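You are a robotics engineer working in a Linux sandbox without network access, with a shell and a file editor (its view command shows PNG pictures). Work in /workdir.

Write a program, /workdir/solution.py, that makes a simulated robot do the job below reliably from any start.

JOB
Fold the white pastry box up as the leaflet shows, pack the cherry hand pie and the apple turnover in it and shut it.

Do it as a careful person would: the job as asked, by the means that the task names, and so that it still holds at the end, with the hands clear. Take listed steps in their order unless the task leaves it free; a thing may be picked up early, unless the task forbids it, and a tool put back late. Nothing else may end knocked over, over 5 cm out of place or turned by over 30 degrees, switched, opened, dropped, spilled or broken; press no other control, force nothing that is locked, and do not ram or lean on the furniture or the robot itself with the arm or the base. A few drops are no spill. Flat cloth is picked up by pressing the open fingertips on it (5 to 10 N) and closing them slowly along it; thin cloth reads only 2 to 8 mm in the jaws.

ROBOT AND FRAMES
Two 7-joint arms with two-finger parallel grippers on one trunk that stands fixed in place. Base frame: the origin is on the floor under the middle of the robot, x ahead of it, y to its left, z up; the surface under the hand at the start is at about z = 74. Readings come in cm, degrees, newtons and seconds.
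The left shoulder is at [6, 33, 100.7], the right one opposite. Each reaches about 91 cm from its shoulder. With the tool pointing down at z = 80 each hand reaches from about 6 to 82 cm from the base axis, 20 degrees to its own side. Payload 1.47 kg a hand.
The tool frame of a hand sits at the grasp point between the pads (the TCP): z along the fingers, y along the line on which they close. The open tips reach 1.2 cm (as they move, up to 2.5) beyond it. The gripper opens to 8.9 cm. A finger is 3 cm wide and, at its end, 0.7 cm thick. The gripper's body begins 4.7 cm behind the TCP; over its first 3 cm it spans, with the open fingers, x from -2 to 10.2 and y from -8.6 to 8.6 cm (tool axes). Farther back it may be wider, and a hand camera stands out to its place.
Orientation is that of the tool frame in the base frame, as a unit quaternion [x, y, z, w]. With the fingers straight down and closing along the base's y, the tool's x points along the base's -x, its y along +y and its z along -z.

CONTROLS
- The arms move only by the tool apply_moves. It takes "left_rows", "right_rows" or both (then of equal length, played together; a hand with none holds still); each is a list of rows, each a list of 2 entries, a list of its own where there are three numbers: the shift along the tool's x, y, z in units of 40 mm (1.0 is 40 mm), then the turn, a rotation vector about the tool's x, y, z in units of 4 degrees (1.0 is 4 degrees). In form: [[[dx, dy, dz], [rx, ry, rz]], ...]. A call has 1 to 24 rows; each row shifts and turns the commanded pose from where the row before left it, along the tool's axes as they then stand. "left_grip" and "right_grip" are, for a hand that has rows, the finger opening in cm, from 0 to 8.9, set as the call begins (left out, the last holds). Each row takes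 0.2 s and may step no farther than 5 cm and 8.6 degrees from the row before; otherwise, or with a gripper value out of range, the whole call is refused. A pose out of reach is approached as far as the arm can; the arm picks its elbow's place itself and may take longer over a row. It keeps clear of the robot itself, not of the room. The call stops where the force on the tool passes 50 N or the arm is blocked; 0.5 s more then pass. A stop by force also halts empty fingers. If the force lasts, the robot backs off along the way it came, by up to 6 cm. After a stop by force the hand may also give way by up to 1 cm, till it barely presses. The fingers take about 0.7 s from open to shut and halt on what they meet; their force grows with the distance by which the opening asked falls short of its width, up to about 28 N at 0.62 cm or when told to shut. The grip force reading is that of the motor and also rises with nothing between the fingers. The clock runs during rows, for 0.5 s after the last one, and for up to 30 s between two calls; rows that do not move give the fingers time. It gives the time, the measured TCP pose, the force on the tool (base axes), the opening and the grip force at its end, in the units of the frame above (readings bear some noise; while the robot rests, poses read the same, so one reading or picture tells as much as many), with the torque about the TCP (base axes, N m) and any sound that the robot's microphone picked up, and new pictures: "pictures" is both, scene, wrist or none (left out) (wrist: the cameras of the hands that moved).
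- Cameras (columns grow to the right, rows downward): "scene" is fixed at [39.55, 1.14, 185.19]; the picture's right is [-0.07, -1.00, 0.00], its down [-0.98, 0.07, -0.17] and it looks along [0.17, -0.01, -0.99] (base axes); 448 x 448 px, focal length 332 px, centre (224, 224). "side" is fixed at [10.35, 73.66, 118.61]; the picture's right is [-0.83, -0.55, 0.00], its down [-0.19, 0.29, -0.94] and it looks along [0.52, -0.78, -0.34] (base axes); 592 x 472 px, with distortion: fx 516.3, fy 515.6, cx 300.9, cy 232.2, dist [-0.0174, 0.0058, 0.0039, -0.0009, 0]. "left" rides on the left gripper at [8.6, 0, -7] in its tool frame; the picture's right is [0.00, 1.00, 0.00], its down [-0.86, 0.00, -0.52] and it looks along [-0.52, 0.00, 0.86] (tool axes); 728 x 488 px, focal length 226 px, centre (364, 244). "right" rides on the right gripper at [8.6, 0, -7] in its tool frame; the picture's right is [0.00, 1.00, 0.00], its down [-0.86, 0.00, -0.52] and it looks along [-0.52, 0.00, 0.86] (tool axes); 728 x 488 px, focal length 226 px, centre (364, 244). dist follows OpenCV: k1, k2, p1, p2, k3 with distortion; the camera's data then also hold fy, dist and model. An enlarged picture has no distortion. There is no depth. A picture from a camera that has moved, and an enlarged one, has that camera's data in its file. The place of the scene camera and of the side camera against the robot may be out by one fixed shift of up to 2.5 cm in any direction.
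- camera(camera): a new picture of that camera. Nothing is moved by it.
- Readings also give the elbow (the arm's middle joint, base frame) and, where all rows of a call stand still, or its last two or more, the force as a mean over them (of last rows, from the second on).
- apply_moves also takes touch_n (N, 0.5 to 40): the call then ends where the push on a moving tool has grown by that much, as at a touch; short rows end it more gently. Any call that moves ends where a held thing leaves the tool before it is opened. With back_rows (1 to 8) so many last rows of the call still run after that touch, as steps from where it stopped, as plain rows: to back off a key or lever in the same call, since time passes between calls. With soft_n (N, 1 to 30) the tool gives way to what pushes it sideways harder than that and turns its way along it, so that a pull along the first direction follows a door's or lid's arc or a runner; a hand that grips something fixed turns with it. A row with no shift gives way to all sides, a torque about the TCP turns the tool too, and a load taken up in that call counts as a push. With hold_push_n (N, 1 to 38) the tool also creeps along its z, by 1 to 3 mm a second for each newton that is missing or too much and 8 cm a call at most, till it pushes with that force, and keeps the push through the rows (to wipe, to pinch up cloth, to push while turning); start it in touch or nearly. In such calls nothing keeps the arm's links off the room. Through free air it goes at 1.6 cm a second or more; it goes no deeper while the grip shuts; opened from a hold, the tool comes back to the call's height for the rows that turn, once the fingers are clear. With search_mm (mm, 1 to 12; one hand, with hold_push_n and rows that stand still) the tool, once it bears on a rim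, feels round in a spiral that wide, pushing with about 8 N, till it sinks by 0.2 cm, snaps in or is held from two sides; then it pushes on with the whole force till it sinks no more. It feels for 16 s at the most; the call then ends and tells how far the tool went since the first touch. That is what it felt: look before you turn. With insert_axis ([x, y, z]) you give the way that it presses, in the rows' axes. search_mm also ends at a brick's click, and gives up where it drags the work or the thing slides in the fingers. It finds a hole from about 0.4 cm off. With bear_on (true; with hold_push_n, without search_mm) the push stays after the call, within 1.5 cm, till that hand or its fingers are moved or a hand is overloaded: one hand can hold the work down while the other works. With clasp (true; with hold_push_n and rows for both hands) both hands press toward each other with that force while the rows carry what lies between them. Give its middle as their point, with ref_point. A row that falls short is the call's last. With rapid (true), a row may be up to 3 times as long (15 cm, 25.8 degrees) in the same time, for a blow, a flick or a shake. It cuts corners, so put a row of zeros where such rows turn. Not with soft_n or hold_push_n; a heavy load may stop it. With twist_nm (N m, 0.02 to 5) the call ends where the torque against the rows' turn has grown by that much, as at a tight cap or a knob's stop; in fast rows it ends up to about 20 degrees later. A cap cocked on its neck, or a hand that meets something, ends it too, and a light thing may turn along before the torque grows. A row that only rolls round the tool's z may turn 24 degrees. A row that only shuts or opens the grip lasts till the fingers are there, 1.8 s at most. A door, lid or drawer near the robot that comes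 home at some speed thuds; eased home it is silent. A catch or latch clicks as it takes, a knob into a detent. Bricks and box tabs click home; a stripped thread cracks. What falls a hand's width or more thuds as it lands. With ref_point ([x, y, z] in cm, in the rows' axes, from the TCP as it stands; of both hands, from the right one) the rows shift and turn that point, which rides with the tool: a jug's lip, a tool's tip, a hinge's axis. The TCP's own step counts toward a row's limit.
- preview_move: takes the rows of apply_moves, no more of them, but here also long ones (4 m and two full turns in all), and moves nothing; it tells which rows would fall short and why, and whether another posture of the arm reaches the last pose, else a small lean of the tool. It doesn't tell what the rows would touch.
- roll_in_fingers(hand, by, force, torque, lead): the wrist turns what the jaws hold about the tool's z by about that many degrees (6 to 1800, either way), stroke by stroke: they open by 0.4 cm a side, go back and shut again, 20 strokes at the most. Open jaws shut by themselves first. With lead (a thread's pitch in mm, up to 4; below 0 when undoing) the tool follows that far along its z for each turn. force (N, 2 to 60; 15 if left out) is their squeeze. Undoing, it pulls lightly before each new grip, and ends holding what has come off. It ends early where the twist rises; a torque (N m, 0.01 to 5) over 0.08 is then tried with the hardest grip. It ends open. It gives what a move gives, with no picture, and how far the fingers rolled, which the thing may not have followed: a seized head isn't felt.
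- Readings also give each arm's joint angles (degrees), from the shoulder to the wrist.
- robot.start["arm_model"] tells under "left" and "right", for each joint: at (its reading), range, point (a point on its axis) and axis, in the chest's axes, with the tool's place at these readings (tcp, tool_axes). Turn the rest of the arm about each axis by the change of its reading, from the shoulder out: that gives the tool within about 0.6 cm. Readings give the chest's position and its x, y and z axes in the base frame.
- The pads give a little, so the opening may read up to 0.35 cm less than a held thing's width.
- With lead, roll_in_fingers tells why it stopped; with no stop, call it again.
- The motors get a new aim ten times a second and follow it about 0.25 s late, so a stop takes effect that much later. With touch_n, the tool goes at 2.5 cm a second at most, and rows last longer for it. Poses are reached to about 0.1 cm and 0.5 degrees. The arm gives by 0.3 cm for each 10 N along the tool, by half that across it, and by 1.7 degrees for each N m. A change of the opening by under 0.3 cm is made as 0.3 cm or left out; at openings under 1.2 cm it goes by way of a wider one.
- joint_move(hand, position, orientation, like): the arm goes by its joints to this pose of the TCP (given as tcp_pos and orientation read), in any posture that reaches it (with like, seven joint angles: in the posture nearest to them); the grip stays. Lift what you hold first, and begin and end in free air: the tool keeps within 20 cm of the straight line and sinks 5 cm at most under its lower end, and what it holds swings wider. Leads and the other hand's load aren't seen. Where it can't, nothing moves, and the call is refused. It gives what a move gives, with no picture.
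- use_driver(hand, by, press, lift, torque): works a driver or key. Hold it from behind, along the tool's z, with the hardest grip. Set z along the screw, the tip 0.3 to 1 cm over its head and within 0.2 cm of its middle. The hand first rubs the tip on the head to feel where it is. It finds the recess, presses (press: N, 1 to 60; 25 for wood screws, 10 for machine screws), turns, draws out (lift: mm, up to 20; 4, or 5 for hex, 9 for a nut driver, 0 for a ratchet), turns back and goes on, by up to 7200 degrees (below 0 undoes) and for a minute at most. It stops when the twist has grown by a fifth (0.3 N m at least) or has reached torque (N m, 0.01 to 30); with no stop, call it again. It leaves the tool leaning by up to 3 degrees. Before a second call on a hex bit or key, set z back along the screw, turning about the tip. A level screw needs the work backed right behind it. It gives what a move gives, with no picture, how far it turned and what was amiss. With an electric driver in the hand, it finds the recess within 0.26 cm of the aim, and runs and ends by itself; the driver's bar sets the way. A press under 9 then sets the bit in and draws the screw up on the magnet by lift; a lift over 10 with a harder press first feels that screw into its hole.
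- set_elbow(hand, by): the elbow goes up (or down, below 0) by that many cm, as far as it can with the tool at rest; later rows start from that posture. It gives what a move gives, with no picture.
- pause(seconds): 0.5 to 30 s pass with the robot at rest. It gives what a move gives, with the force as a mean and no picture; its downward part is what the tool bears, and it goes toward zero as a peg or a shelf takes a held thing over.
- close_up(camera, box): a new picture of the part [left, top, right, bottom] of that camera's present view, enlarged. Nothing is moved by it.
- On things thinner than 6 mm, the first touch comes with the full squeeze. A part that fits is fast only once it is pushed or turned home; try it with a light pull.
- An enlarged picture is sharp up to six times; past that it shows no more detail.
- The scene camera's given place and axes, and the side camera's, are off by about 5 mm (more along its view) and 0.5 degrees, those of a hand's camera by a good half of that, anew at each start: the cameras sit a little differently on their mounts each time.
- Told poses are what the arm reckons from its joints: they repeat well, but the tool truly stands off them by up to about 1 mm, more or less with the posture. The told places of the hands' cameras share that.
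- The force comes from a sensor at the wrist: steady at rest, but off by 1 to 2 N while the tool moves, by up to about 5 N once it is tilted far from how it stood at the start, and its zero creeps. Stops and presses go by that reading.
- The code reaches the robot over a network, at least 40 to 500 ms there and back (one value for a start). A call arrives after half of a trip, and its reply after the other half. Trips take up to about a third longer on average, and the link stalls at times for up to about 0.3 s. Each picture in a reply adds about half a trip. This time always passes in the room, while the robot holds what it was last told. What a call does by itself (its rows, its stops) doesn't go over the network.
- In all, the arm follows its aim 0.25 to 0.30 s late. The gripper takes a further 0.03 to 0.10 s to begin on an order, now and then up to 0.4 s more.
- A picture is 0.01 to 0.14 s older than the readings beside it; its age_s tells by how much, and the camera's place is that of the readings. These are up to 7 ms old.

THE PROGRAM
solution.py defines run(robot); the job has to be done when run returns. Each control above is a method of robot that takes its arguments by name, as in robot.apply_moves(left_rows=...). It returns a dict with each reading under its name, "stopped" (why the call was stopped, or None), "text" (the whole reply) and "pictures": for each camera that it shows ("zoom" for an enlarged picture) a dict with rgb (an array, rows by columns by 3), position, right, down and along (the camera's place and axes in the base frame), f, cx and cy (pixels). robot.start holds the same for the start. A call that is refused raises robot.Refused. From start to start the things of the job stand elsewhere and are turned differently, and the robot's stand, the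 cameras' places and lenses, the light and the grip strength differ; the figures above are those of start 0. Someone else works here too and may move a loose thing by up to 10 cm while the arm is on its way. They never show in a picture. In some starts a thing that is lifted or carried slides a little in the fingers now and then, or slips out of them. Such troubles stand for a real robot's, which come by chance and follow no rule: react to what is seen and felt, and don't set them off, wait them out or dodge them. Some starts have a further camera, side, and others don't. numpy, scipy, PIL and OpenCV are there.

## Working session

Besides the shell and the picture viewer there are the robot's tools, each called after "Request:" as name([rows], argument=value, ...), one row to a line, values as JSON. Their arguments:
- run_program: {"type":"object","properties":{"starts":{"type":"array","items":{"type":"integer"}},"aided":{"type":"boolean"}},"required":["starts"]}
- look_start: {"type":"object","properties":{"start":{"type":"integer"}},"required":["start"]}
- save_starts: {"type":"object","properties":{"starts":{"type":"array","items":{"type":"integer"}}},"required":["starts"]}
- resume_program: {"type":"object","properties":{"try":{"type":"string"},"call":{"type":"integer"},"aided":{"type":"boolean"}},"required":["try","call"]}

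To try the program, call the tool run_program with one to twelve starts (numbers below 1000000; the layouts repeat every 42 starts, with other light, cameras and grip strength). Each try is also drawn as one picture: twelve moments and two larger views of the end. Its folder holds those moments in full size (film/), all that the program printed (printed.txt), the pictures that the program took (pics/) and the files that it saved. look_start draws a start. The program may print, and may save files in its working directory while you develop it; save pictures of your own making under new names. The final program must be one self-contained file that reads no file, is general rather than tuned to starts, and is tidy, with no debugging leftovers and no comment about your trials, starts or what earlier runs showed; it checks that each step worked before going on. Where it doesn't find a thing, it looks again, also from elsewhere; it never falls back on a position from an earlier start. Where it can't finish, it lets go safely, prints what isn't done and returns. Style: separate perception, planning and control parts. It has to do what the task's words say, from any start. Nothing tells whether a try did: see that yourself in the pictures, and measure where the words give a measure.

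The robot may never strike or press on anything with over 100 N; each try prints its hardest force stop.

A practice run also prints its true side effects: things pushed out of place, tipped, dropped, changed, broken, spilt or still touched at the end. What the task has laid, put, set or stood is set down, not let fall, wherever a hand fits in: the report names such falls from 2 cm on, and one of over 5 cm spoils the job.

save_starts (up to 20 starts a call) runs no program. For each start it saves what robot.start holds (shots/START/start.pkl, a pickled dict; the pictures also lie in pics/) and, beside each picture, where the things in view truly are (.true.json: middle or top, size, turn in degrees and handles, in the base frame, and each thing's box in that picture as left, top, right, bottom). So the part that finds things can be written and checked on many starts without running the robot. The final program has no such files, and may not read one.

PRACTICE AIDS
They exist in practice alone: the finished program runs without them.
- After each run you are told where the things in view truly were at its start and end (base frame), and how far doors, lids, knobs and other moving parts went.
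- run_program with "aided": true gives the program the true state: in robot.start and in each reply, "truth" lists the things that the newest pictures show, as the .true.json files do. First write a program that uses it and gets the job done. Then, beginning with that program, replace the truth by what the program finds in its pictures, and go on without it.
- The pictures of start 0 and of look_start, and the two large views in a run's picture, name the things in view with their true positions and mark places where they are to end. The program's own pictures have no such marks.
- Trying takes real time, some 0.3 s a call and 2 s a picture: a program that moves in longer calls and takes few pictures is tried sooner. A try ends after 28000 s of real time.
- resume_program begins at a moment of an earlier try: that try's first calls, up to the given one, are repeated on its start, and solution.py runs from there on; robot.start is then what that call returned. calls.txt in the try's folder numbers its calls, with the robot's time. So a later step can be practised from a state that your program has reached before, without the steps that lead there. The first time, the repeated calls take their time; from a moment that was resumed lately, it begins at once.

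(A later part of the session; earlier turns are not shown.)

```bash
cd /workdir; cat src/e_job.py
```

```text
# ======================================================================
# The job
# ======================================================================


class Job:
    """The steps of the job.  The front hand works at the front wall, the rear hand at the lid."""

    def __init__(self, robot):
        self.body = Body(robot)
        self.eyes = Eyes(self.body)
        self.table = TABLE_HEIGHT
        self.box = self.edge = self.stations = self.station = self.front = self.rear = self.holder = None
        self.pastries, self.packed, self.standing = {}, {}, np.zeros((0, 3))
        self.free, self.loose = set(CREASES), set()
        self.steps = [
            ("finding the blank and the pastries", self.survey),
            ("laying the blank at the table's edge", lambda: self.place(self.stations.tray, DRAGGED)),
            ("folding the sides up", self.fold_sides),
            ("turning the ears in", self.fold_ears),
            ("raising the front wall", self.raise_front_wall),
            ("locking the inner wall", self.lock_inner_wall),
            ("raising the back wall", self.raise_back_wall),
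            ("folding the lid's wings and flap", self.fold_lid),
            ("standing the lid up", self.stand_lid),
            (f"packing the {PIE}", lambda: self.pack(PIE)),
            (f"packing the {TURNOVER}", lambda: self.pack(TURNOVER)),
            ("shutting the box", self.shut)]

    # ----- means that many steps share -----

    def angle(self, crease):
        return self.box.angles[crease]

    def expect(self, angles):
        """Note where some creases should stand now; the next look measures them afresh."""
        self.box.angles.update(angles)
        self.loose.update(angles)

    def other(self, arm):
        return self.rear if arm is self.front else self.front

    def lid_stands(self):
        return self.angle("back wall") > 30.0 and self.angle("lid") < 80.0

    def withdraw(self, *arms):
        """Take some hands to where they look at the box."""
        height = 33.0 if self.lid_stands() else 25.0
        if self.holder in arms:
            self.holder = None
        goals = {arm: look_pose(arm, self.box, -21.0 if arm is self.front else 20.0, height) for arm in arms}
        self.body.withdraw(goals, self.table + height - 8.0)

    def overlook(self, y):
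        """Take both hands to where they see the whole table."""
        self.holder = None
        self.body.withdraw({arm: survey_pose(arm, y) for arm in self.body.arms}, self.table + 33.0)

    def take_stock(self, y):
        """Look at the whole table and note what stands at its back.  Gives the views."""
        self.overlook(y)
        views = self.eyes.overview()
        self.standing = find_standing(views, self.box, self.edge)
        return views

    def obstacles(self):
        return np.concatenate([self.standing, lid_footprint(self.box)]) if self.lid_stands() else self.standing

    def look(self, *arms):
        """Measure the box from above with some hands, by default with those that do not hold it."""
        arms = arms or [arm for arm in self.body.arms if arm is not self.holder]
        box = self.measure(arms)
        if box is None and len(arms) < 2:
            box = self.measure(self.body.arms)
        if box is None:
            self.overlook(SURVEY_PLACES[0])
            found = self.eyes.search(self.box, self.free, self.eyes.overview())
            if found is None:
                raise Trouble("the box is not to be seen")
            self.box = found
            box = self.measure(self.body.arms) or found
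        self.box, self.loose = box, set()

    def measure(self, arms):
        self.withdraw(*arms)
        return self.eyes.measure(self.box, self.loose, self.free, [self.eyes.view(arm.name) for arm in arms])

    def hold(self, arm):
        """Pin the base to the table with one hand, and measure the box with the other."""
        if self.holder is not arm:
            outward = (FRONT if arm is self.front else BACK) * self.box.v
            self.press(arm, pose_at(self.box.origin + 4.0 * outward, aim(leaning(outward, 22.0), outward)))

    def press(self, arm, pose, force=20.0):
        """Press on the card with one hand, and measure the box with the other."""
        other = self.other(arm)
        if self.holder is other:
            self.withdraw(other)
        self.holder = None
        arm.travel(shifted(pose, 1.1 * UP), self.table + 15.0, grip=0.0)
        arm.raise_elbow(20.0)
        arm.bear(force)
        self.holder, spot = arm, self.box.local(pose[0] + TIP * pose[1][:, 2])
        self.look()
        if self.holder is not arm or np.linalg.norm(level(self.box.local(arm.tip) - spot)) > 2.5:
            raise Trouble("the box moved away under the hand")

    def back_off(self):
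        """Let go and lift the hands, the upper one first."""
        self.holder = None
        for arm in sorted(self.body.arms, key=lambda arm: -arm.tip[2]):
            arm.release(self.table)
            goal = arm.raised(arm.pose, min(arm.pose[0][2] + 16.0, self.table + 33.0))
            try:
                arm.move(goal, 2.0)
            except Trouble:
                arm.straighten(arm.within_reach((goal[0], aim(-UP, AHEAD))))

    def repeat(self, action, done, failure, tries=3):
        """Do something till the box shows that it has worked."""
        for attempt in range(tries):
            if done():
                return
            try:
                action(attempt)
            except Trouble as trouble:
                print(f"Trying again, as {trouble}.")
                self.back_off()
                self.loose.update(self.free)
                self.look(*self.body.arms)
        if not done():
            raise Trouble(failure)

    def work(self, action, done, failure, slack=ROUGHLY, tries=3):
        """Repeat an action for which the box has to lie at its station, and closely so once the action has failed."""
        def in_place(attempt):
            self.place(self.station, min(slack, DRAGGED) if attempt else slack)
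            action(attempt)

        self.repeat(in_place, done, failure, tries)

    # ----- moving the box -----

    def lies_at(self, station, slack):
        return all(np.less(self.box.offset(station), slack))

    def place(self, station, slack):
        """Slide the box to a station unless it lies near enough, with the pastries out of its way."""
        self.station = station
        if self.lies_at(station, slack):
            return
        locked = not self.free & TRAY
        slide, near, areas = (self.carry, CARRIED, lid_areas) if locked else (self.drag, DRAGGED, work_areas)
        self.clear(areas(self.box, self.stations))
        self.look()
        self.repeat(lambda _: slide(station), lambda: self.lies_at(station, near), "the box does not slide", 5)

    def clear(self, areas):
        """Move the pastries out of some areas.  Far ones are drawn in too, before the lid rises into the arms' way."""
        self.pastries.update(self.eyes.pastries(self.take_stock(SURVEY_PLACES[0]), self.pastries, self.table))
        for name in [name for name in self.pastries if name not in self.packed]:
            if self.station is self.stations.lid:
                self.fetch(name, ARM_REACH + 1.0)
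            for _ in range(3):
                if clearance(self.pastries[name].outline, areas) > 1.5:
                    break
                self.park(name, areas)

    def drag(self, station):
        """Slide the blank with both hands pressed on it."""
        blank = self.box
        spots = drag_spots(blank, station, self.front, self.rear, self.edge)

        def poses(box, height):
            return {arm: pose_at(box.at(*spot, height), aim(-UP, box.u)) for arm, spot in spots.items()}

        self.body.move({arm: arm.route(pose, self.table + 12.0) for arm, pose in poses(blank, 7.0).items()})
        self.body.approach(poses(blank, 0.6))
        self.body.move({arm: [arm.pose] for arm in spots}, settle=3, hold_push_n=15.0)
        way = [poses(blank.towards(station, share), 0.0) for share in np.linspace(0.2, 1.0, 5)]
        self.body.move({arm: [(level(stop[arm][0]) + arm.pose[0][2] * UP, stop[arm][1]) for stop in way]
                        for arm in spots}, 1.0, hold_push_n=15.0)
        self.box = blank.towards(station)
        self.look()

    def carry(self, station):
        """Slide the box by its locked front wall."""
        box = self.box
        arm = self.front if self.front.reach(tray_grip(box)[0]) < ARM_REACH else self.rear
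        aside = self.other(arm)
        self.body.withdraw({aside: survey_pose(aside, 38.0)}, self.table + 33.0)
        arm.travel(tray_grip(box), self.table + 12.0, grip=4.0)
        arm.stay(grip=0.0)
        arm.move(tray_grip(station), 1.5)
        arm.stay(grip=3.0)
        arm.shift(6.0 * UP)
        self.box = box.towards(station)
        self.look()

    # ----- getting ready -----

    def survey(self):
        """Find the blank, the pastries and the table's edge."""
        for y in SURVEY_PLACES:
            self.overlook(y)
            views = self.eyes.overview()
            self.box = self.box or self.eyes.search(Box(self.table * UP, 90.0), (), views)
            self.pastries = self.eyes.pastries(views, self.pastries, self.table)
            if self.box and len(self.pastries) == 2:
                break
        else:
            raise Trouble("they are not all to be seen")
        self.front, self.rear = self.body.arms[::-self.box.sense]
        self.feel_table()
        self.stations = plan_stations(self.edge, self.table, self.box.sense)
        self.calibrate()

    def feel_table(self):
        """Touch the table's near edge and its top, away from the blank."""
        areas = blank_areas(self.box)
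        y = max((-2.0, 2.0, -10.0, 10.0, -18.0, 18.0),
                key=lambda y: min(8.0, clearance([(x, y, 0.0) for x in range(22, 42, 4)], areas)))
        arm, axes = self.body.right if y > 0 else self.body.left, aim(-UP, AHEAD)
        aside = self.other(arm)
        self.body.move({arm: arm.route(pose_at([22.0, y, self.table + 2.0], axes), self.table + 15.0),
                        aside: aside.route(survey_pose(aside, 35.0), self.table + 15.0)})
        if arm.shift(-3.0 * UP, SLOW, touch_n=3.0) or not arm.shift(28.0 * AHEAD, SLOW, touch_n=3.0):
            raise Trouble("the table's edge is not to be felt")
        arm.shift(-0.6 * AHEAD, SLOW)
        arm.shift(1.2 * AHEAD, 0.1, touch_n=2.0)
        self.edge = arm.tip[0] + BLADE_HALF_WIDTH
        arm.move([shifted(arm.pose, shift) for shift in (-AHEAD, 2.0 * UP - AHEAD, 2.0 * UP + 2.5 * AHEAD)], STEADY)
        if not arm.shift(-2.0 * UP, 0.1, touch_n=2.0):
            raise Trouble("the table's top is not to be felt")
        if abs(arm.tip[2] - self.table) > 0.25:
            self.table = self.box.origin[2] = arm.tip[2]
        self.body.table_corner = (self.edge, self.table)

    def calibrate(self):
        """Look at the flat blank from several sides, to learn how the hands' cameras sit."""
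        for _ in range(3):
            views = []
            for spin, height in ((70.0, 14.0), (-70.0, 14.0), (0.0, 24.0)):
                self.body.move({arm: arm.route(study_pose(arm, self.box.at(0.0, v, height), spin), self.table + 14.0)
                                for arm, v in ((self.front, -12.0), (self.rear, 26.0))})
                views += [self.eyes.view(arm.name) for arm in self.body.arms]
            blank = self.eyes.calibrate(self.box, views)
            if blank:
                self.box = blank
                return
            self.look()
        print("The views of the blank do not agree; the cameras are taken as told.")

    # ----- the tray -----

    def fold_sides(self):
        def crease_far_side(attempt):
            """Lift the rest of the blank against the far side, which then stands off the table."""
            self.press(self.front, pose_at(self.box.at(12.3, -5.0), aim(leaning(-self.box.v, 15.0), self.box.u)), 15.0)
            box, top = self.box, 55.0 + 10.0 * attempt
            self.rear.travel(shifted(blank_lift_pose(box, 0.0), -1.7 * box.u), self.table + 10.0)
            self.rear.move([blank_lift_pose(box, angle) for angle in sweep(0.0, top, 2.0)], 1.0, settle=2)
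            self.rear.move([blank_lift_pose(box, angle) for angle in sweep(top, 0.0, 3.5)], 1.5)
            self.rear.shift(-2.0 * box.u)
            self.expect({SIDE[FAR]: 19.0})
            self.look(*self.body.arms)

        def fold(side, attempt):
            arm = self.front if side == FAR else self.rear
            self.hold(self.other(arm))
            box, start = self.box, min(self.angle(SIDE[side]), 70.0)
            arm.travel(shifted(side_pose(box, side, start), 1.5 * side * box.u), self.table + 10.0)
            arm.move([side_pose(box, side, angle) for angle in sweep(start, 172.0, 6.0)], 1.0, settle=8 + 15 * attempt)
            arm.move([side_pose(box, side, angle) for angle in sweep(172.0, 76.0, 10.0)], 1.5)
            self.expect({SIDE[side]: 88.0, EAR[side, FRONT]: -34.0, EAR[side, BACK]: -34.0})
            self.look()

        self.work(crease_far_side, lambda: self.angle(SIDE[FAR]) > 12.0, "the far side stays flat", AT_THE_EDGE)
        for side, slack in ((FAR, ROUGHLY), (NEAR, AT_THE_EDGE)):
            self.work(lambda attempt: fold(side, attempt), lambda: self.angle(SIDE[side]) > 78.0,
                      f"the {SIDE[side]} does not stay up", slack)

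    def fold_ear(self, side, end, top, rest, dwell):
        """Sweep an ear in past its place; it springs back to about `rest`."""
        arm = self.front if end == FRONT else self.rear
        self.hold(self.other(arm))
        box, start = self.box, self.angle(EAR[side, end]) - 30.0
        arm.travel(ear_pose(box, side, end, start), self.table + 10.0)
        path = [ear_pose(box, side, end, angle) for angle in sweep(start, top, 10.0)]
        if arm.move(path, STEADY, settle=dwell, touch_n=15.0):
            raise Trouble(f"the {EAR[side, end]} catches")
        arm.move([ear_pose(box, side, end, angle) for angle in sweep(top, rest - 12.0, 12.0)], 1.5)
        self.expect({EAR[side, end]: rest, SIDE[side]: self.angle(SIDE[side])})
        self.look()

    def ease_side(self, side, end):
        """Push a side out a little; while it leans in, its ears dig into the card under them."""
        arm = self.front if end == FRONT else self.rear
        self.hold(self.other(arm))
        box, start = self.box, self.angle(SIDE[side])
        arm.travel(easing_pose(box, side, end, start + 14.0), self.table + 10.0)
        arm.move(easing_pose(box, side, end, 84.0), SLOW, settle=2)
        arm.move(easing_pose(box, side, end, 100.0), STEADY)
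        self.expect({SIDE[side]: 85.0})
        self.look()

    def fold_ears(self):
        def turn_in(attempt):
            if self.angle(SIDE[side]) > 89.5:
                self.ease_side(side, end)
            self.fold_ear(side, end, 152.0, 79.0, 2 + 10 * attempt)
< truncated lines 312-446 >
...p(start, 92.0, 3.5)], STEADY, settle=15 + 20 * attempt)
            arm.move([lid_lift_pose(box, slope) for slope in sweep(92.0, 35.0, 6.0)], 1.5)
            arm.shift(box.along(-3.0, 5.0))
            self.expect({"back wall": 27.0})
            self.look()

        for side in (NEAR, FAR):
            self.work(lambda attempt: self.fold_ear(side, BACK, 168.0, 94.0, 10 + 15 * attempt),
                      lambda: self.angle(EAR[side, BACK]) > 86.0, f"the {EAR[side, BACK]} does not stay in")
        self.station = self.stations.lid
        self.work(lift, lambda: self.angle("back wall") > 17.0, "the back wall falls flat again", CARRIED)

    def turn_panel(self, crease, grip, top, rest):
        """Pinch a panel of the raised lid and turn it about its crease; it springs back to about `rest`."""
        self.hold(self.front)
        box, arm, start = self.box, self.rear, self.angle(crease)
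        first = grip(box, start)
        arm.move(arm.route(shifted(first, -7.0 * first[1][:, 2]), self.table + 18.0), grip=5.0)
        arm.move(first, 1.5)
        arm.stay(grip=0.0)
        arm.move([grip(box, angle) for angle in sweep(start, top, 7.0)], 1.0, settle=5)
        arm.move([grip(box, angle) for angle in sweep(top, rest, 8.0)], 1.0)
        arm.stay(2, grip=3.5)
        arm.shift(-6.0 * arm.pose[1][:, 2], 2.0)
        self.expect({crease: rest})
        self.look()

    def fold_lid(self):
        def limp_wings():
            return [side for side in (NEAR, FAR) if self.angle(WING[side]) < 88.0]

        def fold_wings(attempt):
            """Lay the lid flat on the table with one hand and sweep its wings over with the other."""
            box, arm, slope = self.box, self.rear, lid_slope(self.box)
            arm.move(arm.route(look_pose(arm, box, 30.0, 18.0), self.table + 18.0))
            self.holder = None
            self.front.move(self.front.route(lid_press_pose(box, slope + 15.0), self.table + 16.0))
            self.front.move([lid_press_pose(box, angle) for angle in sweep(slope + 15.0, 3.0, 6.0)], SLOW)
            self.front.bear(15.0)
            for side in limp_wings():
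                start = max(0.0, self.angle(WING[side]) - 10.0)
                arm.travel(shifted(wing_pose(box, side, start), 2.0 * side * box.u), self.table + 12.0)
                arm.move([wing_pose(box, side, angle) for angle in sweep(start, 172.0, 6.0)], 1.0,
                         settle=8 + 20 * attempt)
                arm.move([wing_pose(box, side, angle) for angle in sweep(172.0, 70.0, 10.0)], 1.5)
                self.expect({WING[side]: 95.0})
            arm.shift(box.along(0.0, 2.0, 15.0))
            self.front.move([lid_press_pose(box, angle) for angle in sweep(8.0, 40.0, 8.0)], STEADY)
            self.expect({"back wall": 0.8 * self.angle("back wall")})
            self.look()

        self.work(lambda attempt: self.turn_panel(WING[FAR], wing_grip, 85.0, 44.0),
                  lambda: self.angle(WING[FAR]) > 28.0, "the far wing stays flat")
        self.work(lambda attempt: self.turn_panel("flap", flap_grip, 110.0 + 10.0 * attempt, 60.0),
                  lambda: self.angle("flap") > 48.0, "the flap does not stay up")
        self.work(fold_wings, lambda: not limp_wings(), "the wings do not stay up", DRAGGED)

    def steady_tray(self):
        """Set the front hand against the front wall, so that the tray does not slide when the lid is pushed."""
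        stop = backstop_pose(self.box, FRONT)
        self.front.travel(shifted(stop, -1.5 * self.box.v), self.table + 14.0)
        self.front.move(stop, SLOW)

    def stand_lid(self):
        def crease(attempt):
            """Push the lid upright and, unless the back wall lags behind, on over the tray; then let it come back."""
            box, arm, slope = self.box, self.rear, min(lid_slope(self.box), 42.0) - 2.0
            self.steady_tray()
            arm.travel(shifted(lid_end_pose(box, slope), 5.0 * box.v), self.table + max(22.0, 0.6 * lid_slope(box)))
            over = [(back, 3.0, 14.6, 40.0) for back in sweep(50.0, 90.0, 4.0)]
            if self.angle("back wall") > self.angle("lid"):
                over += [(90.0, lid, 12.0, np.interp(lid, [0.0, 60.0], [40.0, 20.0])) for lid in sweep(3.0, 70.0, 3.0)]
            path = [lid_end_pose(box, angle) for angle in sweep(slope, 45.0, 4.0)]
            if arm.move(path + [lid_face_pose(box, *place) for place in over], 1.2, settle=2, touch_n=25.0):
                raise Trouble("the wings catch on the tray")
            arm.stay(5 + 9 * attempt)
            arm.move([lid_face_pose(box, *place) for place in np.linspace(over[-1], (40.0, 30.0, 12.0, 40.0), 10)], 1.5)
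            arm.shift(4.0 * box.v)
            self.front.shift(-1.5 * box.v)
            self.expect({"back wall": 46.0, "lid": 37.0})
            self.look()

        self.station = self.stations.packing
        self.work(crease, lambda: self.angle("back wall") + self.angle("lid") > 62.0,
                  "the lid does not stay up", CARRIED)

    # ----- the pastries -----

    def hand_for(self, name):
        return min(self.body.arms, key=lambda arm: arm.reach(self.pastries[name].centre))

    def spot(self, name, arm):
        """Look for a pastry from where a hand is, and then from elsewhere.  Gives all pastries that show with it."""
        found = self.eyes.pastries([self.eyes.view(arm.name)], self.pastries, self.table, self.pastries[name].centre)
        for y in SURVEY_PLACES:
            if name in found:
                break
            self.overlook(y)
            found = self.eyes.pastries(self.eyes.overview(), self.pastries, self.table)
        if name not in found:
            raise Trouble(f"the {name} is not to be seen")
        return found

    def stays_put(self, name, arm, distance):
        """Look for a pastry from over it.  Returns whether it still lies there, with the hand at the ready."""
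        before, (position, _) = self.pastries[name], arm.pose
        self.pastries[name] = self.spot(name, arm)[name]
        return max(map(np.linalg.norm, (self.pastries[name].centre - before.centre, arm.pose[0] - position))) < distance

    def hover(self, arm, pose, grip):
        """Bring a hand to a pose over the table.  From high up it goes by its joints, to arrive with the elbow up."""
        if arm.tip[2] > self.table + 30.0:
            arm.straighten(arm.raised(pose, self.table + 33.0))
        by_lid = self.lid_stands() and np.linalg.norm(level(pose[0] - self.box.at(0.0, 5.0))) < 22.0
        arm.move(arm.route(pose, self.table + (33.0 if by_lid else 12.0)), grip=grip)

    def fetch(self, name, reach):
        """Rake a pastry in till it lies within some reach of a shoulder, with room round it for the hand."""
        def at_hand():
            hand, pastry = self.hand_for(name), self.pastries[name]
            return (hand.reach(pastry.centre) <= reach
                    and crowding(pastry_grip(hand, pastry, self.standing), PASTRY_GAP, self.standing) < 2.0)

        if at_hand():
            return
        for _ in range(7):
            arm = self.hand_for(name)
            self.hover(arm, peer_pose(arm, self.pastries[name].centre), 3.0)
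            if self.stays_put(name, arm, 3.0):
                if at_hand():
                    return
                self.rake(arm, name)
        raise Trouble(f"the {name} cannot be drawn into reach")

    def pick(self, name, twist):
        """Take a pastry up gently.  Returns the hand that holds it."""
        for _ in range(6):
            self.fetch(name, ARM_REACH + 2.0)
            arm = self.hand_for(name)
            grip = pastry_grip(arm, self.pastries[name], self.obstacles(), twist(arm))
            self.hover(arm, shifted(grip, 10.0 * UP), PASTRY_GAP)
            if not self.stays_put(name, arm, 2.5):
                continue
            grip = pastry_grip(arm, self.pastries[name], self.obstacles(), arm.twist(*arm.pose))
            arm.move(arm.glide(arm.pose, shifted(grip, 7.0 * UP)), 2.5)
            if not arm.move(grip, SLOW, touch_n=2.5) and arm.close_gently(np.ptp(OUTLINES[name][:, 1])):
                return arm
            arm.stay(grip=PASTRY_GAP)
            arm.shift(10.0 * UP)
        raise Trouble(f"the {name} cannot be taken up")

    def rake(self, arm, name):
        pastry = self.pastries[name]
        start, end = rake_path(arm, pastry)
        arm.move(arm.route(shifted(start, 2.5 * UP), self.table + 6.0))
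        if not arm.move(start, SLOW, touch_n=2.5):
            arm.move(end, 1.0)
            self.pastries[name] = pastry._replace(centre=pastry.centre + 0.85 * (end[0] - start[0]))
            arm.shift(1.5 * unit(start[0] - end[0]) + 0.5 * UP, 2.0)
        arm.shift(4.0 * UP)

    def set_down(self, arm, name, legs, floor):
        """Carry the held pastry and lay it down; if something lies under it there, take it back to where it was.

        Gives whether it was still held at the end, and the pastries that show then.
        """
        start, passed = arm.pose, []
        try:
            for leg in legs:
                arm.move(leg, 2.0, loaded=True)
                passed += leg
                arm.raise_elbow(25.0)
        except Trouble as trouble:
            print(f"The {name} was not carried all the way, as {trouble}.")
        if arm.holds() and not arm.lower(start[0][2] + floor):
            arm.move([arm.raised(arm.pose, start[0][2] + 7.0), *reversed(passed)], 2.0)
            arm.lower(start[0][2])
        held = arm.holds()
        arm.stay(2, grip=arm.gap + 1.0)
        self.pastries[name] = Pastry(name, level(arm.pose[0]) + self.table * UP, arm.pose[1][:, 0])
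        arm.move(arm.raised(arm.pose, start[0][2] + 11.0), 2.5)
        found = self.spot(name, arm)
        self.pastries.update(found)
        return held, found

    def park(self, name, areas):
        arm, obstacles = self.pick(name, lambda hand: 0.0), self.obstacles()
        spot = parking_spot(arm, self.pastries[name], areas + blank_areas(self.box), self.edge, obstacles)
        direction = pastry_grip(arm, spot, obstacles, arm.twist(*arm.pose))[1][:, 0]
        self.set_down(arm, name, carry_legs(arm, [arm.pose[0], spot.centre], [], direction, obstacles), 0.05)

    def slot_for(self, name):
        other = PIE if name == TURNOVER else TURNOVER
        half = -self.packed.get(other, 0) or first_half(self.box, self.pastries[name], self.pastries[other])
        return self.box.at(SLOT_U * half, SLOT_V)

    def note_packed(self, pastry):
        self.packed[pastry.name] = FAR if self.box.local(pastry.centre)[0] > 0.0 else NEAR

    def pack(self, name):
        def put_in(_):
            box, slot = self.box, self.slot_for(name)
            self.take_stock(38.0)
            try:
                arm = self.pick(name, lambda hand: hand.twist(slot, aim(-UP, -box.v)))
            except Trouble:
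                if not lies_inside(box, self.pastries[name], -0.3):
                    raise
                print(f"The {name} stays where it lies in the box.")
                self.note_packed(self.pastries[name])
                return
            legs = carry_legs(arm, *way_into(box, arm.pose[0], slot), -box.v, self.obstacles())
            held, found = self.set_down(arm, name, legs, CARD + 0.05)
            self.look(*self.body.arms)
            if held and lies_inside(self.box, found[name]):
                for pastry in found.values():
                    self.packed.pop(pastry.name, None)
                    if lies_inside(self.box, pastry):
                        self.note_packed(pastry)

        self.work(put_in, lambda: name in self.packed, f"the {name} is not in the box", tries=4)

    # ----- shutting -----

    def is_shut(self):
        """Whether the lid lies on the walls and no pastry shows under it."""
        if self.angle("back wall") < 80.0 or self.angle("lid") < 85.0:
            return False
        found = self.eyes.pastries([self.eyes.view(self.front.name)], self.pastries, self.table, self.box.origin)
        return not any(lies_inside(self.box, pastry, -0.3) for pastry in found.values())

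    def lower_lid(self):
        """Push the back wall upright first, so that the wings pass the ears, and then the lid over the tray."""
        box, back, lid = self.box, self.angle("back wall"), self.angle("lid")
        tilt = max(22.0, 102.0 - back - lid)
        way = [*np.linspace((back, lid, 2.0, tilt), (90.0, max(lid, 48.0), 2.0, 22.0), 10),
               (90.0, max(lid, 60.0), 3.5, 20.0), (90.0, 66.0, 6.0, 20.0), (90.0, 66.0, 12.0, 20.0)]
        path = [lid_face_pose(box, *place, camera=-1) for place in way]
        self.steady_tray()
        overhang = LID_LENGTH * max(0.0, cosd(back + lid))
        self.rear.travel(shifted(path[0], (overhang + 3.5) * box.v), self.table + 33.0)
        if self.rear.move(path, 0.8, settle=2, touch_n=25.0):
            raise Trouble("the wings catch on the tray")

    def shut(self):
        def tuck(attempt):
            if attempt:
                self.loose.update(self.free)
            self.look(*self.body.arms)
            self.stand_lid()
            self.place(self.station, ROUGHLY)
            box = self.box
            self.lower_lid()
            self.front.shift(box.along(0.0, -4.0, 10.0))
            self.front.move(tuck_pose(box, 62.0, 40.0))
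            self.front.move([tuck_pose(box, 66.0, flap) for flap in sweep(50.0, 72.0, 4.0)], SLOW)
            stop = backstop_pose(box, BACK)
            self.rear.move([shifted(self.rear.pose, box.along(0.0, 4.0, 4.0)), shifted(stop, box.along(0.0, 2.0, 8.0)),
                            shifted(stop, 2.0 * box.v)])
            self.rear.move(stop, 0.5)
            way = ((66.0, 90.0), (68.0, 104.0), (76.0, 104.0), (81.0, 100.0), (81.0, 88.0))
            self.front.move([tuck_pose(box, lid, flap) for lid, flap in way], 0.3, settle=1)
            self.front.shift(box.along(0.0, -2.0, 0.2), 0.5)
            self.rear.shift(box.along(0.0, 6.0, 8.0))
            self.front.shift(box.along(0.0, -3.0, 9.0))
            self.front.move([pose_at(box.at(0.0, -6.0, height), aim(-UP, -box.v)) for height in (14.0, 10.0)])
            self.front.move(pose_at(box.at(0.0, -6.0, 5.3), aim(-UP, -box.v)), 0.3, touch_n=8.0)
            self.expect({"back wall": 88.0, "lid": 92.0, "flap": 87.0})
            self.look()

        for name in self.pastries:
            self.pack(name)
        self.repeat(tuck, self.is_shut, "the lid does not stay shut")

    def let_go(self):
        try:
            self.back_off()
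        except Trouble as trouble:
            print(f"The hands are not clear, as {trouble}.")


def run(robot):
    job = Job(robot)
    for index, (_, step) in enumerate(job.steps):
        try:
            step()
        except Trouble as trouble:
            job.let_go()
            print(f"Stopped, as {trouble}. Not done: {'; '.join(name for name, _ in job.steps[index:])}.")
            return
    print("The box is folded, packed and shut.")
```

```bash
cd /workdir; cp solution.py dev/solution_088.py; cp -r src dev/src_backup_h; sed -n 305,450p src/e_job.py
```

```text
        self.look()

    def fold_ears(self):
        def turn_in(attempt):
            if self.angle(SIDE[side]) > 89.5:
                self.ease_side(side, end)
            self.fold_ear(side, end, 152.0, 79.0, 2 + 10 * attempt)

        for end in (BACK, FRONT):
            for side in (NEAR, FAR):
                self.work(turn_in, lambda: self.angle(EAR[side, end]) > 65.0, f"the {EAR[side, end]} does not stay in")

    def raise_front_wall(self):
        def crease(attempt):
            """Tip the tray up against the front wall, which then stands off the table."""
            self.press(self.front, pose_at(self.box.at(0.0, -13.0), aim(leaning(-self.box.v, 22.0), self.box.u)), 15.0)
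            box, top = self.box, 42.0 + 8.0 * attempt
            grip, upward = side_grip(box)

            def tipped(first, last):
                return [swung(grip, box.at(0.0, -HALF_V, CARD / 2), np.cross(box.v, UP), angle)
                        for angle in sweep(first, last, 4.0)]

            self.rear.move(self.rear.route(shifted(grip, 5.0 * upward), self.table + 12.0), grip=4.0)
            self.rear.approach(grip)
            self.rear.stay(grip=0.0)
            self.rear.move(tipped(0.0, top), STEADY, settle=3)
            self.rear.move(tipped(top, 12.0), 1.5)
            self.holder = None
            self.front.shift(box.along(0.0, -4.0, 9.0))
            self.rear.move(tipped(12.0, 0.0), 1.5)
            self.rear.stay(grip=3.0)
            self.rear.shift(7.0 * upward)
            self.expect({"front wall": 14.0, SIDE[NEAR]: self.angle(SIDE[NEAR])})
            self.look()

        def lift(attempt):
            self.hold(self.rear)
            box, start = self.box, self.angle("front wall")
            self.front.travel(shifted(front_wall_pose(box, start), -2.0 * box.v), self.table + 14.0)
            self.front.move([front_wall_pose(box, angle) for angle in sweep(start, 90.0, 5.0)], STEADY,
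                            settle=2 + 10 * attempt)
            self.front.shift(box.along(0.0, -9.0, 2.0), 2.0)
            self.expect({"front wall": 41.0})
            self.look()

        self.work(crease, lambda: self.angle("front wall") > 8.0, "the front wall stays flat")
        self.work(lift, lambda: self.angle("front wall") > 33.0, "the front wall does not stay up")

    def lock_inner_wall(self):
        def bend(attempt):
            """Pinch the inner wall and turn it against the front wall."""
            self.hold(self.rear)
            box, arm = self.box, self.front
            front, start = self.angle("front wall") + 3.0, self.angle("rim") + self.angle("inner wall")

            def turning(first, last, count):
                return [inner_wall_grip(box, *angles) for angles in np.linspace(first, last, count)]

            arm.move(arm.route(inner_wall_grip(box, front, start, 11.0), self.table + 16.0), grip=4.5)
            arm.move(inner_wall_grip(box, front, start), 1.5)
            arm.stay(grip=0.0)
            arm.move(turning((front, start), (23.0, 89.0), 14), 1.0, settle=10 + 10 * attempt)
            arm.move(turning((23.0, 89.0), (40.0, 45.0), 6), 1.0)
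            arm.stay(grip=4.0)
            arm.move(inner_wall_grip(box, 40.0, 45.0, 10.0), 2.0)
            self.expect({"front wall": 41.0, "rim": 0.0, "inner wall": 40.0})
            self.look(*self.body.arms)

        def square(side):
            """Push a side upright, so that its ear does not stand in the inner wall's way."""
            self.front.travel(upright_pose(self.box, side, 2.5), self.table + 14.0)
            self.front.move(upright_pose(self.box, side, -0.25), SLOW, settle=8)
            self.front.move(upright_pose(self.box, side, 1.5), STEADY)
            self.expect({SIDE[side]: 89.0, EAR[side, FRONT]: 87.0})

        def roll(_):
            """Roll the inner wall over the ears with one hand and press its tabs home with the other.

            Tabs that are home do not click twice, so clicks count on for as long as the wall stays up.
            The jaws end wide open, as a wall that is not locked springs apart and would cling between them.
            """
            self.hold(self.rear)
            for side in (NEAR, FAR):
                square(side)
            self.look()
            if self.angle("front wall") < 60.0:
                self.body.clicks = 0
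            try:
                clamp_wall(self.box)
                press_tabs(self.box)
            finally:
                self.front.stay(4, grip=WIDE_OPEN)
            self.front.shift(8.0 * UP)
            self.box.angles.update(dict.fromkeys(TRAY, 90.0))
            self.expect({"front wall": 90.0, "rim": 90.0, "inner wall": 90.0})
            self.look()

        def clamp_wall(box):
            """Get the jaws astride the front wall and the inner wall, and close them on both."""
            arm, legs = self.front, rolling_legs(box)
            gap, path = legs[0]
            arm.travel(path[0], self.table + 16.0, grip=gap)
            arm.raise_elbow(20.0)
            for gap, path in legs:
                if arm.move(path, SLOW, grip=gap, touch_n=16.0):
                    raise Trouble("the inner wall catches on the ears")
            for gap, v, w in ((3.2, -9.4, 1.8), (2.2, -9.4, 1.6), (1.3, -9.3, 1.5), (0.75, -9.15, 1.5)):
                arm.move(jaw_pose(box, -1, v, w, gap), 0.5, grip=gap, settle=2)

        def press_tabs(box):
            """Press on the rim while the jaws shut, to bring the tabs over their slots, and part, to let them in."""
            self.holder, pusher = None, rim_press_pose(box)
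            aside = shifted(pusher, box.along(-3.0, 11.0, 5.0))
            self.rear.move(self.rear.route(aside, self.table + 14.0))
            self.rear.move([shifted(pusher, 2.0 * UP), pusher], 2.5)
            self.rear.shift(-1.8 * UP, 0.15, touch_n=3.0)
            for _ in range(12):
                self.rear.shift(-0.3 * UP, 0.15, settle=1)
                for gap in (0.0, 0.95):
                    if not clicked() and self.rear.force[2] > 14.0:
                        self.front.stay(4, grip=gap)
                if clicked() or self.rear.force[2] > 36.0:
                    break
            self.rear.move([shifted(pusher, UP), aside], 2.0)

        def clicked():
            return self.body.clicks >= 2

        self.work(bend, lambda: self.angle("rim") + self.angle("inner wall") > 28.0, "the inner wall stays straight")
        self.work(roll, lambda: clicked() and self.angle("front wall") > 82.0, "the tabs do not click home")
        self.box.angles.update(dict.fromkeys(TRAY, 90.0))
        self.free -= TRAY

    # ----- the lid -----

    def raise_back_wall(self):
        def lift(attempt):
            self.hold(self.front)
            box, arm, start = self.box, self.rear, max(0.0, self.angle("back wall") - 4.0)
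            arm.travel(shifted(lid_lift_pose(box, start), box.along(-1.0, 2.8)), self.table + 8.0 + 0.4 * start)
            arm.move([lid_lift_pose(box, slope) for slope in sweep(start, 92.0, 3.5)], STEADY, settle=15 + 20 * attempt)
            arm.move([lid_lift_pose(box, slope) for slope in sweep(92.0, 35.0, 6.0)], 1.5)
            arm.shift(box.along(-3.0, 5.0))
            self.expect({"back wall": 27.0})
            self.look()
```

Request:
run_program(starts=[463,465,432,433,434,435,436,437,438,439,440,461], aided=false)

```text
start 463: the program ran to its end; ended at 900 s after 417 calls; force stops 0; side effects: none; picture: runs/088_start463/film.png
truly, at the start (base frame, cm): white pastry box middle [65.2, -17.5, 74.1], turned 24.0 degrees; cherry hand pie middle [74.0, 20.2, 75.0], turned 173.0 degrees; white pastry box inside top [65.2, -17.4, 74.2], turned 24.0 degrees; apple turnover middle [85.3, -36.7, 75.0], turned -117.0 degrees; white pastry box left side middle [54.5, -22.4, 74.1], turned to 0.0 degrees (shut 90.0, open 0.0); white pastry box left front ear middle [59.3, -33.0, 74.1], turned to -0.0 degrees (shut 90.0, open 0.0); white pastry box left back ear middle [49.7, -11.8, 74.1], turned to 0.0 degrees (shut 90.0, open 0.0); white pastry box front wall middle [70.0, -28.2, 74.1], turned to -0.0 degrees (shut 90.0, open 0.0)
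truly, at the end (base frame, cm): white pastry box middle [52.1, 1.9, 74.1], turned 4.0 degrees; cherry hand pie middle [55.7, 1.3, 75.2], turned 94.0 degrees; white pastry box inside top [52.1, 2.1, 74.2], turned 4.0 degrees; apple turnover middle [48.7, 0.9, 75.2], turned -86.0 degrees; white pastry box wall top middle [52.7, -6.8, 79.5], turned to 86.5 degrees (shut 90.0, open 0.0); white pastry box back wall middle [51.4, 11.0, 76.8], turned to 87.8 degrees (shut 90.0, open 0.0); white pastry box front wall middle [52.7, -7.0, 76.8], turned to 89.5 degrees (shut 90.0, open 0.0); white pastry box lid flap middle [52.7, -6.2, 77.1], turned to 87.4 degrees (shut 90.0, open 0.0); white pastry box left back ear middle [45.2, 10.2, 76.8], turned to 89.6 degrees (shut 90.0, open 0.0); white pastry box inner wall middle [52.7, -6.5, 76.9], turned to 92.8 degrees (shut 90.0, open 0.0); white pastry box left front ear middle [46.5, -7.2, 76.8], turned to 89.6 degrees (shut 90.0, open 0.0); white pastry box right back ear middle [57.7, 11.1, 76.8], turned to 89.6 degrees (shut 90.0, open 0.0); white pastry box right front ear middle [58.9, -6.3, 76.8], turned to 89.6 degrees (shut 90.0, open 0.0); white pastry box lid middle [52.0, 2.5, 79.5], turned to 92.4 degrees (shut 90.0, open 0.0); white pastry box left lid wing middle [43.5, 1.5, 77.3], turned to 93.4 degrees (shut 90.0, open 0.0); white pastry box left side middle [43.0, 1.3, 76.8], turned to 89.3 degrees (shut 90.0, open 0.0)
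truly, parts that move: white pastry box left side turns from 90 (shut) to 0 (open) degrees: 0 at the start, 0 to 163.6 on the way, 89.3 at the end; white pastry box left front ear turns from 90 (shut) to 0 (open) degrees: -0 at the start, -75.7 to 143.2 on the way, 89.6 at the end; white pastry box left back ear turns from 90 (shut) to 0 (open) degrees: 0 at the start, -79.3 to 164.7 on the way, 89.6 at the end; white pastry box front wall turns from 90 (shut) to 0 (open) degrees: -0 at the start, -0 to 90.5 on the way, 89.5 at the end; white pastry box lid flap turns from 90 (shut) to 0 (open) degrees: 0 at the start, 0 to 110.1 on the way, 87.4 at the end; white pastry box left lid wing turns from 90 (shut) to 0 (open) degrees: 0 at the start, 0 to 169.9 on the way, 93.4 at the end; white pastry box lid turns from 90 (shut) to 0 (open) degrees: 0 at the start, -2.1 to 92.4 on the way, 92.4 at the end; white pastry box back wall turns from 90 (shut) to 0 (open) degrees: -0 at the start, -1.1 to 90.5 on the way, 87.8 at the end
The box is folded, packed and shut.

start 465: the program ran to its end; ended at 918 s after 442 calls; force stops 0; side effects: none; picture: runs/088_start465/film.png
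truly, at the start (base frame, cm): white pastry box middle [64.0, -7.8, 74.1], turned 13.0 degrees; cherry hand pie middle [62.7, 39.3, 75.0], turned 47.0 degrees; white pastry box inside top [64.0, -7.6, 74.2], turned 13.0 degrees; apple turnover middle [86.2, -29.6, 75.0], turned 160.0 degrees; white pastry box left lid wing middle [48.2, 12.6, 74.1], turned to 0.0 degrees (shut 90.0, open 0.0); white pastry box lid middle [58.9, 14.6, 74.1], turned to 0.0 degrees (shut 90.0, open 0.0); white pastry box left back ear middle [49.9, 0.9, 74.1], turned to 0.0 degrees (shut 90.0, open 0.0); white pastry box lid flap middle [56.4, 25.2, 74.1], turned to 0.0 degrees (shut 90.0, open 0.0); white pastry box back wall middle [61.4, 3.6, 74.1], turned to -0.0 degrees (shut 90.0, open 0.0); white pastry box right lid wing middle [69.4, 17.4, 74.1], turned to 0.0 degrees (shut 90.0, open 0.0); white pastry box left side middle [52.5, -10.4, 74.1], turned to 0.0 degrees (shut 90.0, open 0.0); white pastry box right back ear middle [72.9, 6.2, 74.1], turned to 0.0 degrees (shut 90.0, open 0.0)
truly, at the end (base frame, cm): white pastry box middle [52.1, 2.7, 74.1], turned 4.0 degrees; cherry hand pie middle [55.8, 2.3, 75.2], turned 95.0 degrees; white pastry box inside top [52.0, 2.8, 74.2], turned 4.0 degrees; apple turnover middle [48.7, 2.1, 75.2], turned 95.0 degrees; white pastry box wall top middle [52.7, -6.0, 79.5], turned to 87.2 degrees (shut 90.0, open 0.0); white pastry box back wall middle [51.4, 11.7, 76.8], turned to 87.8 degrees (shut 90.0, open 0.0); white pastry box front wall middle [52.7, -6.3, 76.8], turned to 89.5 degrees (shut 90.0, open 0.0); white pastry box inner wall middle [52.7, -5.7, 76.9], turned to 92.0 degrees (shut 90.0, open 0.0); white pastry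 box lid flap middle [52.7, -5.4, 77.0], turned to 87.0 degrees (shut 90.0, open 0.0); white pastry box left back ear middle [45.2, 11.0, 76.7], turned to 89.6 degrees (shut 90.0, open 0.0); white pastry box left front ear middle [46.6, -6.5, 76.7], turned to 89.6 degrees (shut 90.0, open 0.0); white pastry box right back ear middle [57.6, 11.9, 76.8], turned to 89.5 degrees (shut 90.0, open 0.0); white pastry box right front ear middle [58.9, -5.5, 76.8], turned to 89.6 degrees (shut 90.0, open 0.0); white pastry box lid middle [52.0, 3.3, 79.4], turned to 92.9 degrees (shut 90.0, open 0.0); white pastry box left lid wing middle [43.4, 2.2, 77.2], turned to 93.5 degrees (shut 90.0, open 0.0); white pastry box left side middle [43.0, 2.0, 76.8], turned to 90.9 degrees (shut 90.0, open 0.0)
truly, parts that move: white pastry box left lid wing turns from 90 (shut) to 0 (open) degrees: 0 at the start, 0 to 169.1 on the way, 93.5 at the end; white pastry box lid turns from 90 (shut) to 0 (open) degrees: 0 at the start, -2.4 to 92.9 on the way, 92.9 at the end; white pastry box left back ear turns from 90 (shut) to 0 (open) degrees: 0 at the start, -82 to 162.7 on the way, 89.6 at the end; white pastry box lid flap turns from 90 (shut) to 0 (open) degrees: 0 at the start, 0 to 109.3 on the way, 87 at the end; white pastry box back wall turns from 90 (shut) to 0 (open) degrees: -0 at the start, -0 to 90.5 on the way, 87.8 at the end; white pastry box right lid wing turns from 90 (shut) to 0 (open) degrees: 0 at the start, 0 to 172 on the way, 94.8 at the end; white pastry box left side turns from 90 (shut) to 0 (open) degrees: 0 at the start, 0 to 164.5 on the way, 90.9 at the end; white pastry box right back ear turns from 90 (shut) to 0 (open) degrees: 0 at the start, -75.1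 to 167 on the way, 89.5 at the end
The box is folded, packed and shut.

start 432: the program ran to its end; ended at 1098 s after 440 calls; force stops 0; side effects: none; picture: runs/088_start432/film.png
truly, at the start (base frame, cm): white pastry box middle [50.0, -9.5, 74.1], turned -20.0 degrees; cherry hand pie middle [53.5, 33.6, 75.0], turned 104.0 degrees; white pastry box inside top [50.0, -9.4, 74.2], turned -20.0 degrees; apple turnover middle [61.5, -35.1, 75.0], turned -127.0 degrees; white pastry box left lid wing middle [47.9, 16.2, 74.1], turned to 0.0 degrees (shut 90.0, open 0.0); white pastry box left back ear middle [43.0, 5.5, 74.1], turned to 0.0 degrees (shut 90.0, open 0.0); white pastry box lid middle [58.0, 12.0, 74.1], turned to 0.0 degrees (shut 90.0, open 0.0); white pastry box back wall middle [54.0, 1.4, 74.1], turned to -0.0 degrees (shut 90.0, open 0.0); white pastry box left side middle [38.9, -5.4, 74.1], turned to 0.0 degrees (shut 90.0, open 0.0); white pastry box wall top middle [44.9, -23.2, 74.1], turned to -0.0 degrees (shut 90.0, open 0.0); white pastry box front wall middle [45.9, -20.5, 74.1], turned to -0.0 degrees (shut 90.0, open 0.0); white pastry box inner wall middle [43.9, -25.9, 74.1], turned to -0.0 degrees (shut 90.0, open 0.0); white pastry box left front ear middle [34.9, -16.3, 74.1], turned to -0.0 degrees (shut 90.0, open 0.0); white pastry box lid flap middle [61.8, 22.2, 74.1], turned to 0.0 degrees (shut 90.0, open 0.0); white pastry box right lid wing middle [68.3, 8.6, 74.1], turned to 0.0 degrees (shut 90.0, open 0.0); white pastry box right front ear middle [57.0, -24.5, 74.1], turned to -0.0 degrees (shut 90.0, open 0.0)
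truly, at the end (base frame, cm): white pastry box middle [43.8, -6.0, 74.1], turned 1.0 degrees; cherry hand pie middle [47.5, -6.7, 75.2], turned 92.0 degrees; white pastry box inside top [43.8, -5.8, 74.2], turned 1.0 degrees; apple turnover middle [40.3, -6.7, 75.2], turned -88.0 degrees; white pastry box wall top middle [43.9, -14.7, 79.5], turned to 86.0 degrees (shut 90.0, open 0.0); white pastry box back wall middle [43.6, 3.1, 76.8], turned to 87.8 degrees (shut 90.0, open 0.0); white pastry box front wall middle [43.9, -14.9, 76.8], turned to 89.5 degrees (shut 90.0, open 0.0); white pastry box inner wall middle [43.9, -14.4, 76.9], turned to 93.2 degrees (shut 90.0, open 0.0); white pastry box lid flap middle [43.9, -14.1, 77.0], turned to 86.9 degrees (shut 90.0, open 0.0); white pastry box left back ear middle [37.5, 2.7, 76.7], turned to 90.0 degrees (shut 90.0, open 0.0); white pastry box left front ear middle [37.8, -14.8, 76.7], turned to 89.6 degrees (shut 90.0, open 0.0); white pastry box right back ear middle [49.8, 2.9, 76.7], turned to 89.9 degrees (shut 90.0, open 0.0); white pastry box right front ear middle [50.0, -14.6, 76.7], turned to 89.6 degrees (shut 90.0, open 0.0); white pastry box lid middle [43.8, -5.4, 79.4], turned to 93.0 degrees (shut 90.0, open 0.0); white pastry box left lid wing middle [35.2, -5.9, 77.2], turned to 94.6 degrees (shut 90.0, open 0.0); white pastry box left side middle [34.7, -6.1, 76.8], turned to 91.2 degrees (shut 90.0, open 0.0)
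truly, parts that move: white pastry box left lid wing turns from 90 (shut) to 0 (open) degrees: 0 at the start, 0 to 170.4 on the way, 94.6 at the end; white pastry box left back ear turns from 90 (shut) to 0 (open) degrees: 0 at the start, -82 to 164.5 on the way, 90 at the end; white pastry box lid turns from 90 (shut) to 0 (open) degrees: 0 at the start, -2.4 to 93 on the way, 93 at the end; white pastry box back wall turns from 90 (shut) to 0 (open) degrees: -0 at the start, -0 to 90.5 on the way, 87.8 at the end; white pastry box left side turns from 90 (shut) to 0 (open) degrees: 0 at the start, 0 to 164.4 on the way, 91.2 at the end; white pastry box wall top turns from 90 (shut) to 0 (open) degrees: -0 at the start, -1.3 to 89.2 on the way, 86 at the end; white pastry box front wall turns from 90 (shut) to 0 (open) degrees: -0 at the start, -0 to 90.5 on the way, 89.5 at the end; white pastry box inner wall turns from 90 (shut) to 0 (open) degrees: -0 at the start, -1.8 to 141.2 on the way, 93.2 at the end
The box is folded, packed and shut.

start 433: the program ran to its end; ended at 1002 s after 469 calls; force stops 0; side effects: none; picture: runs/088_start433/film.png
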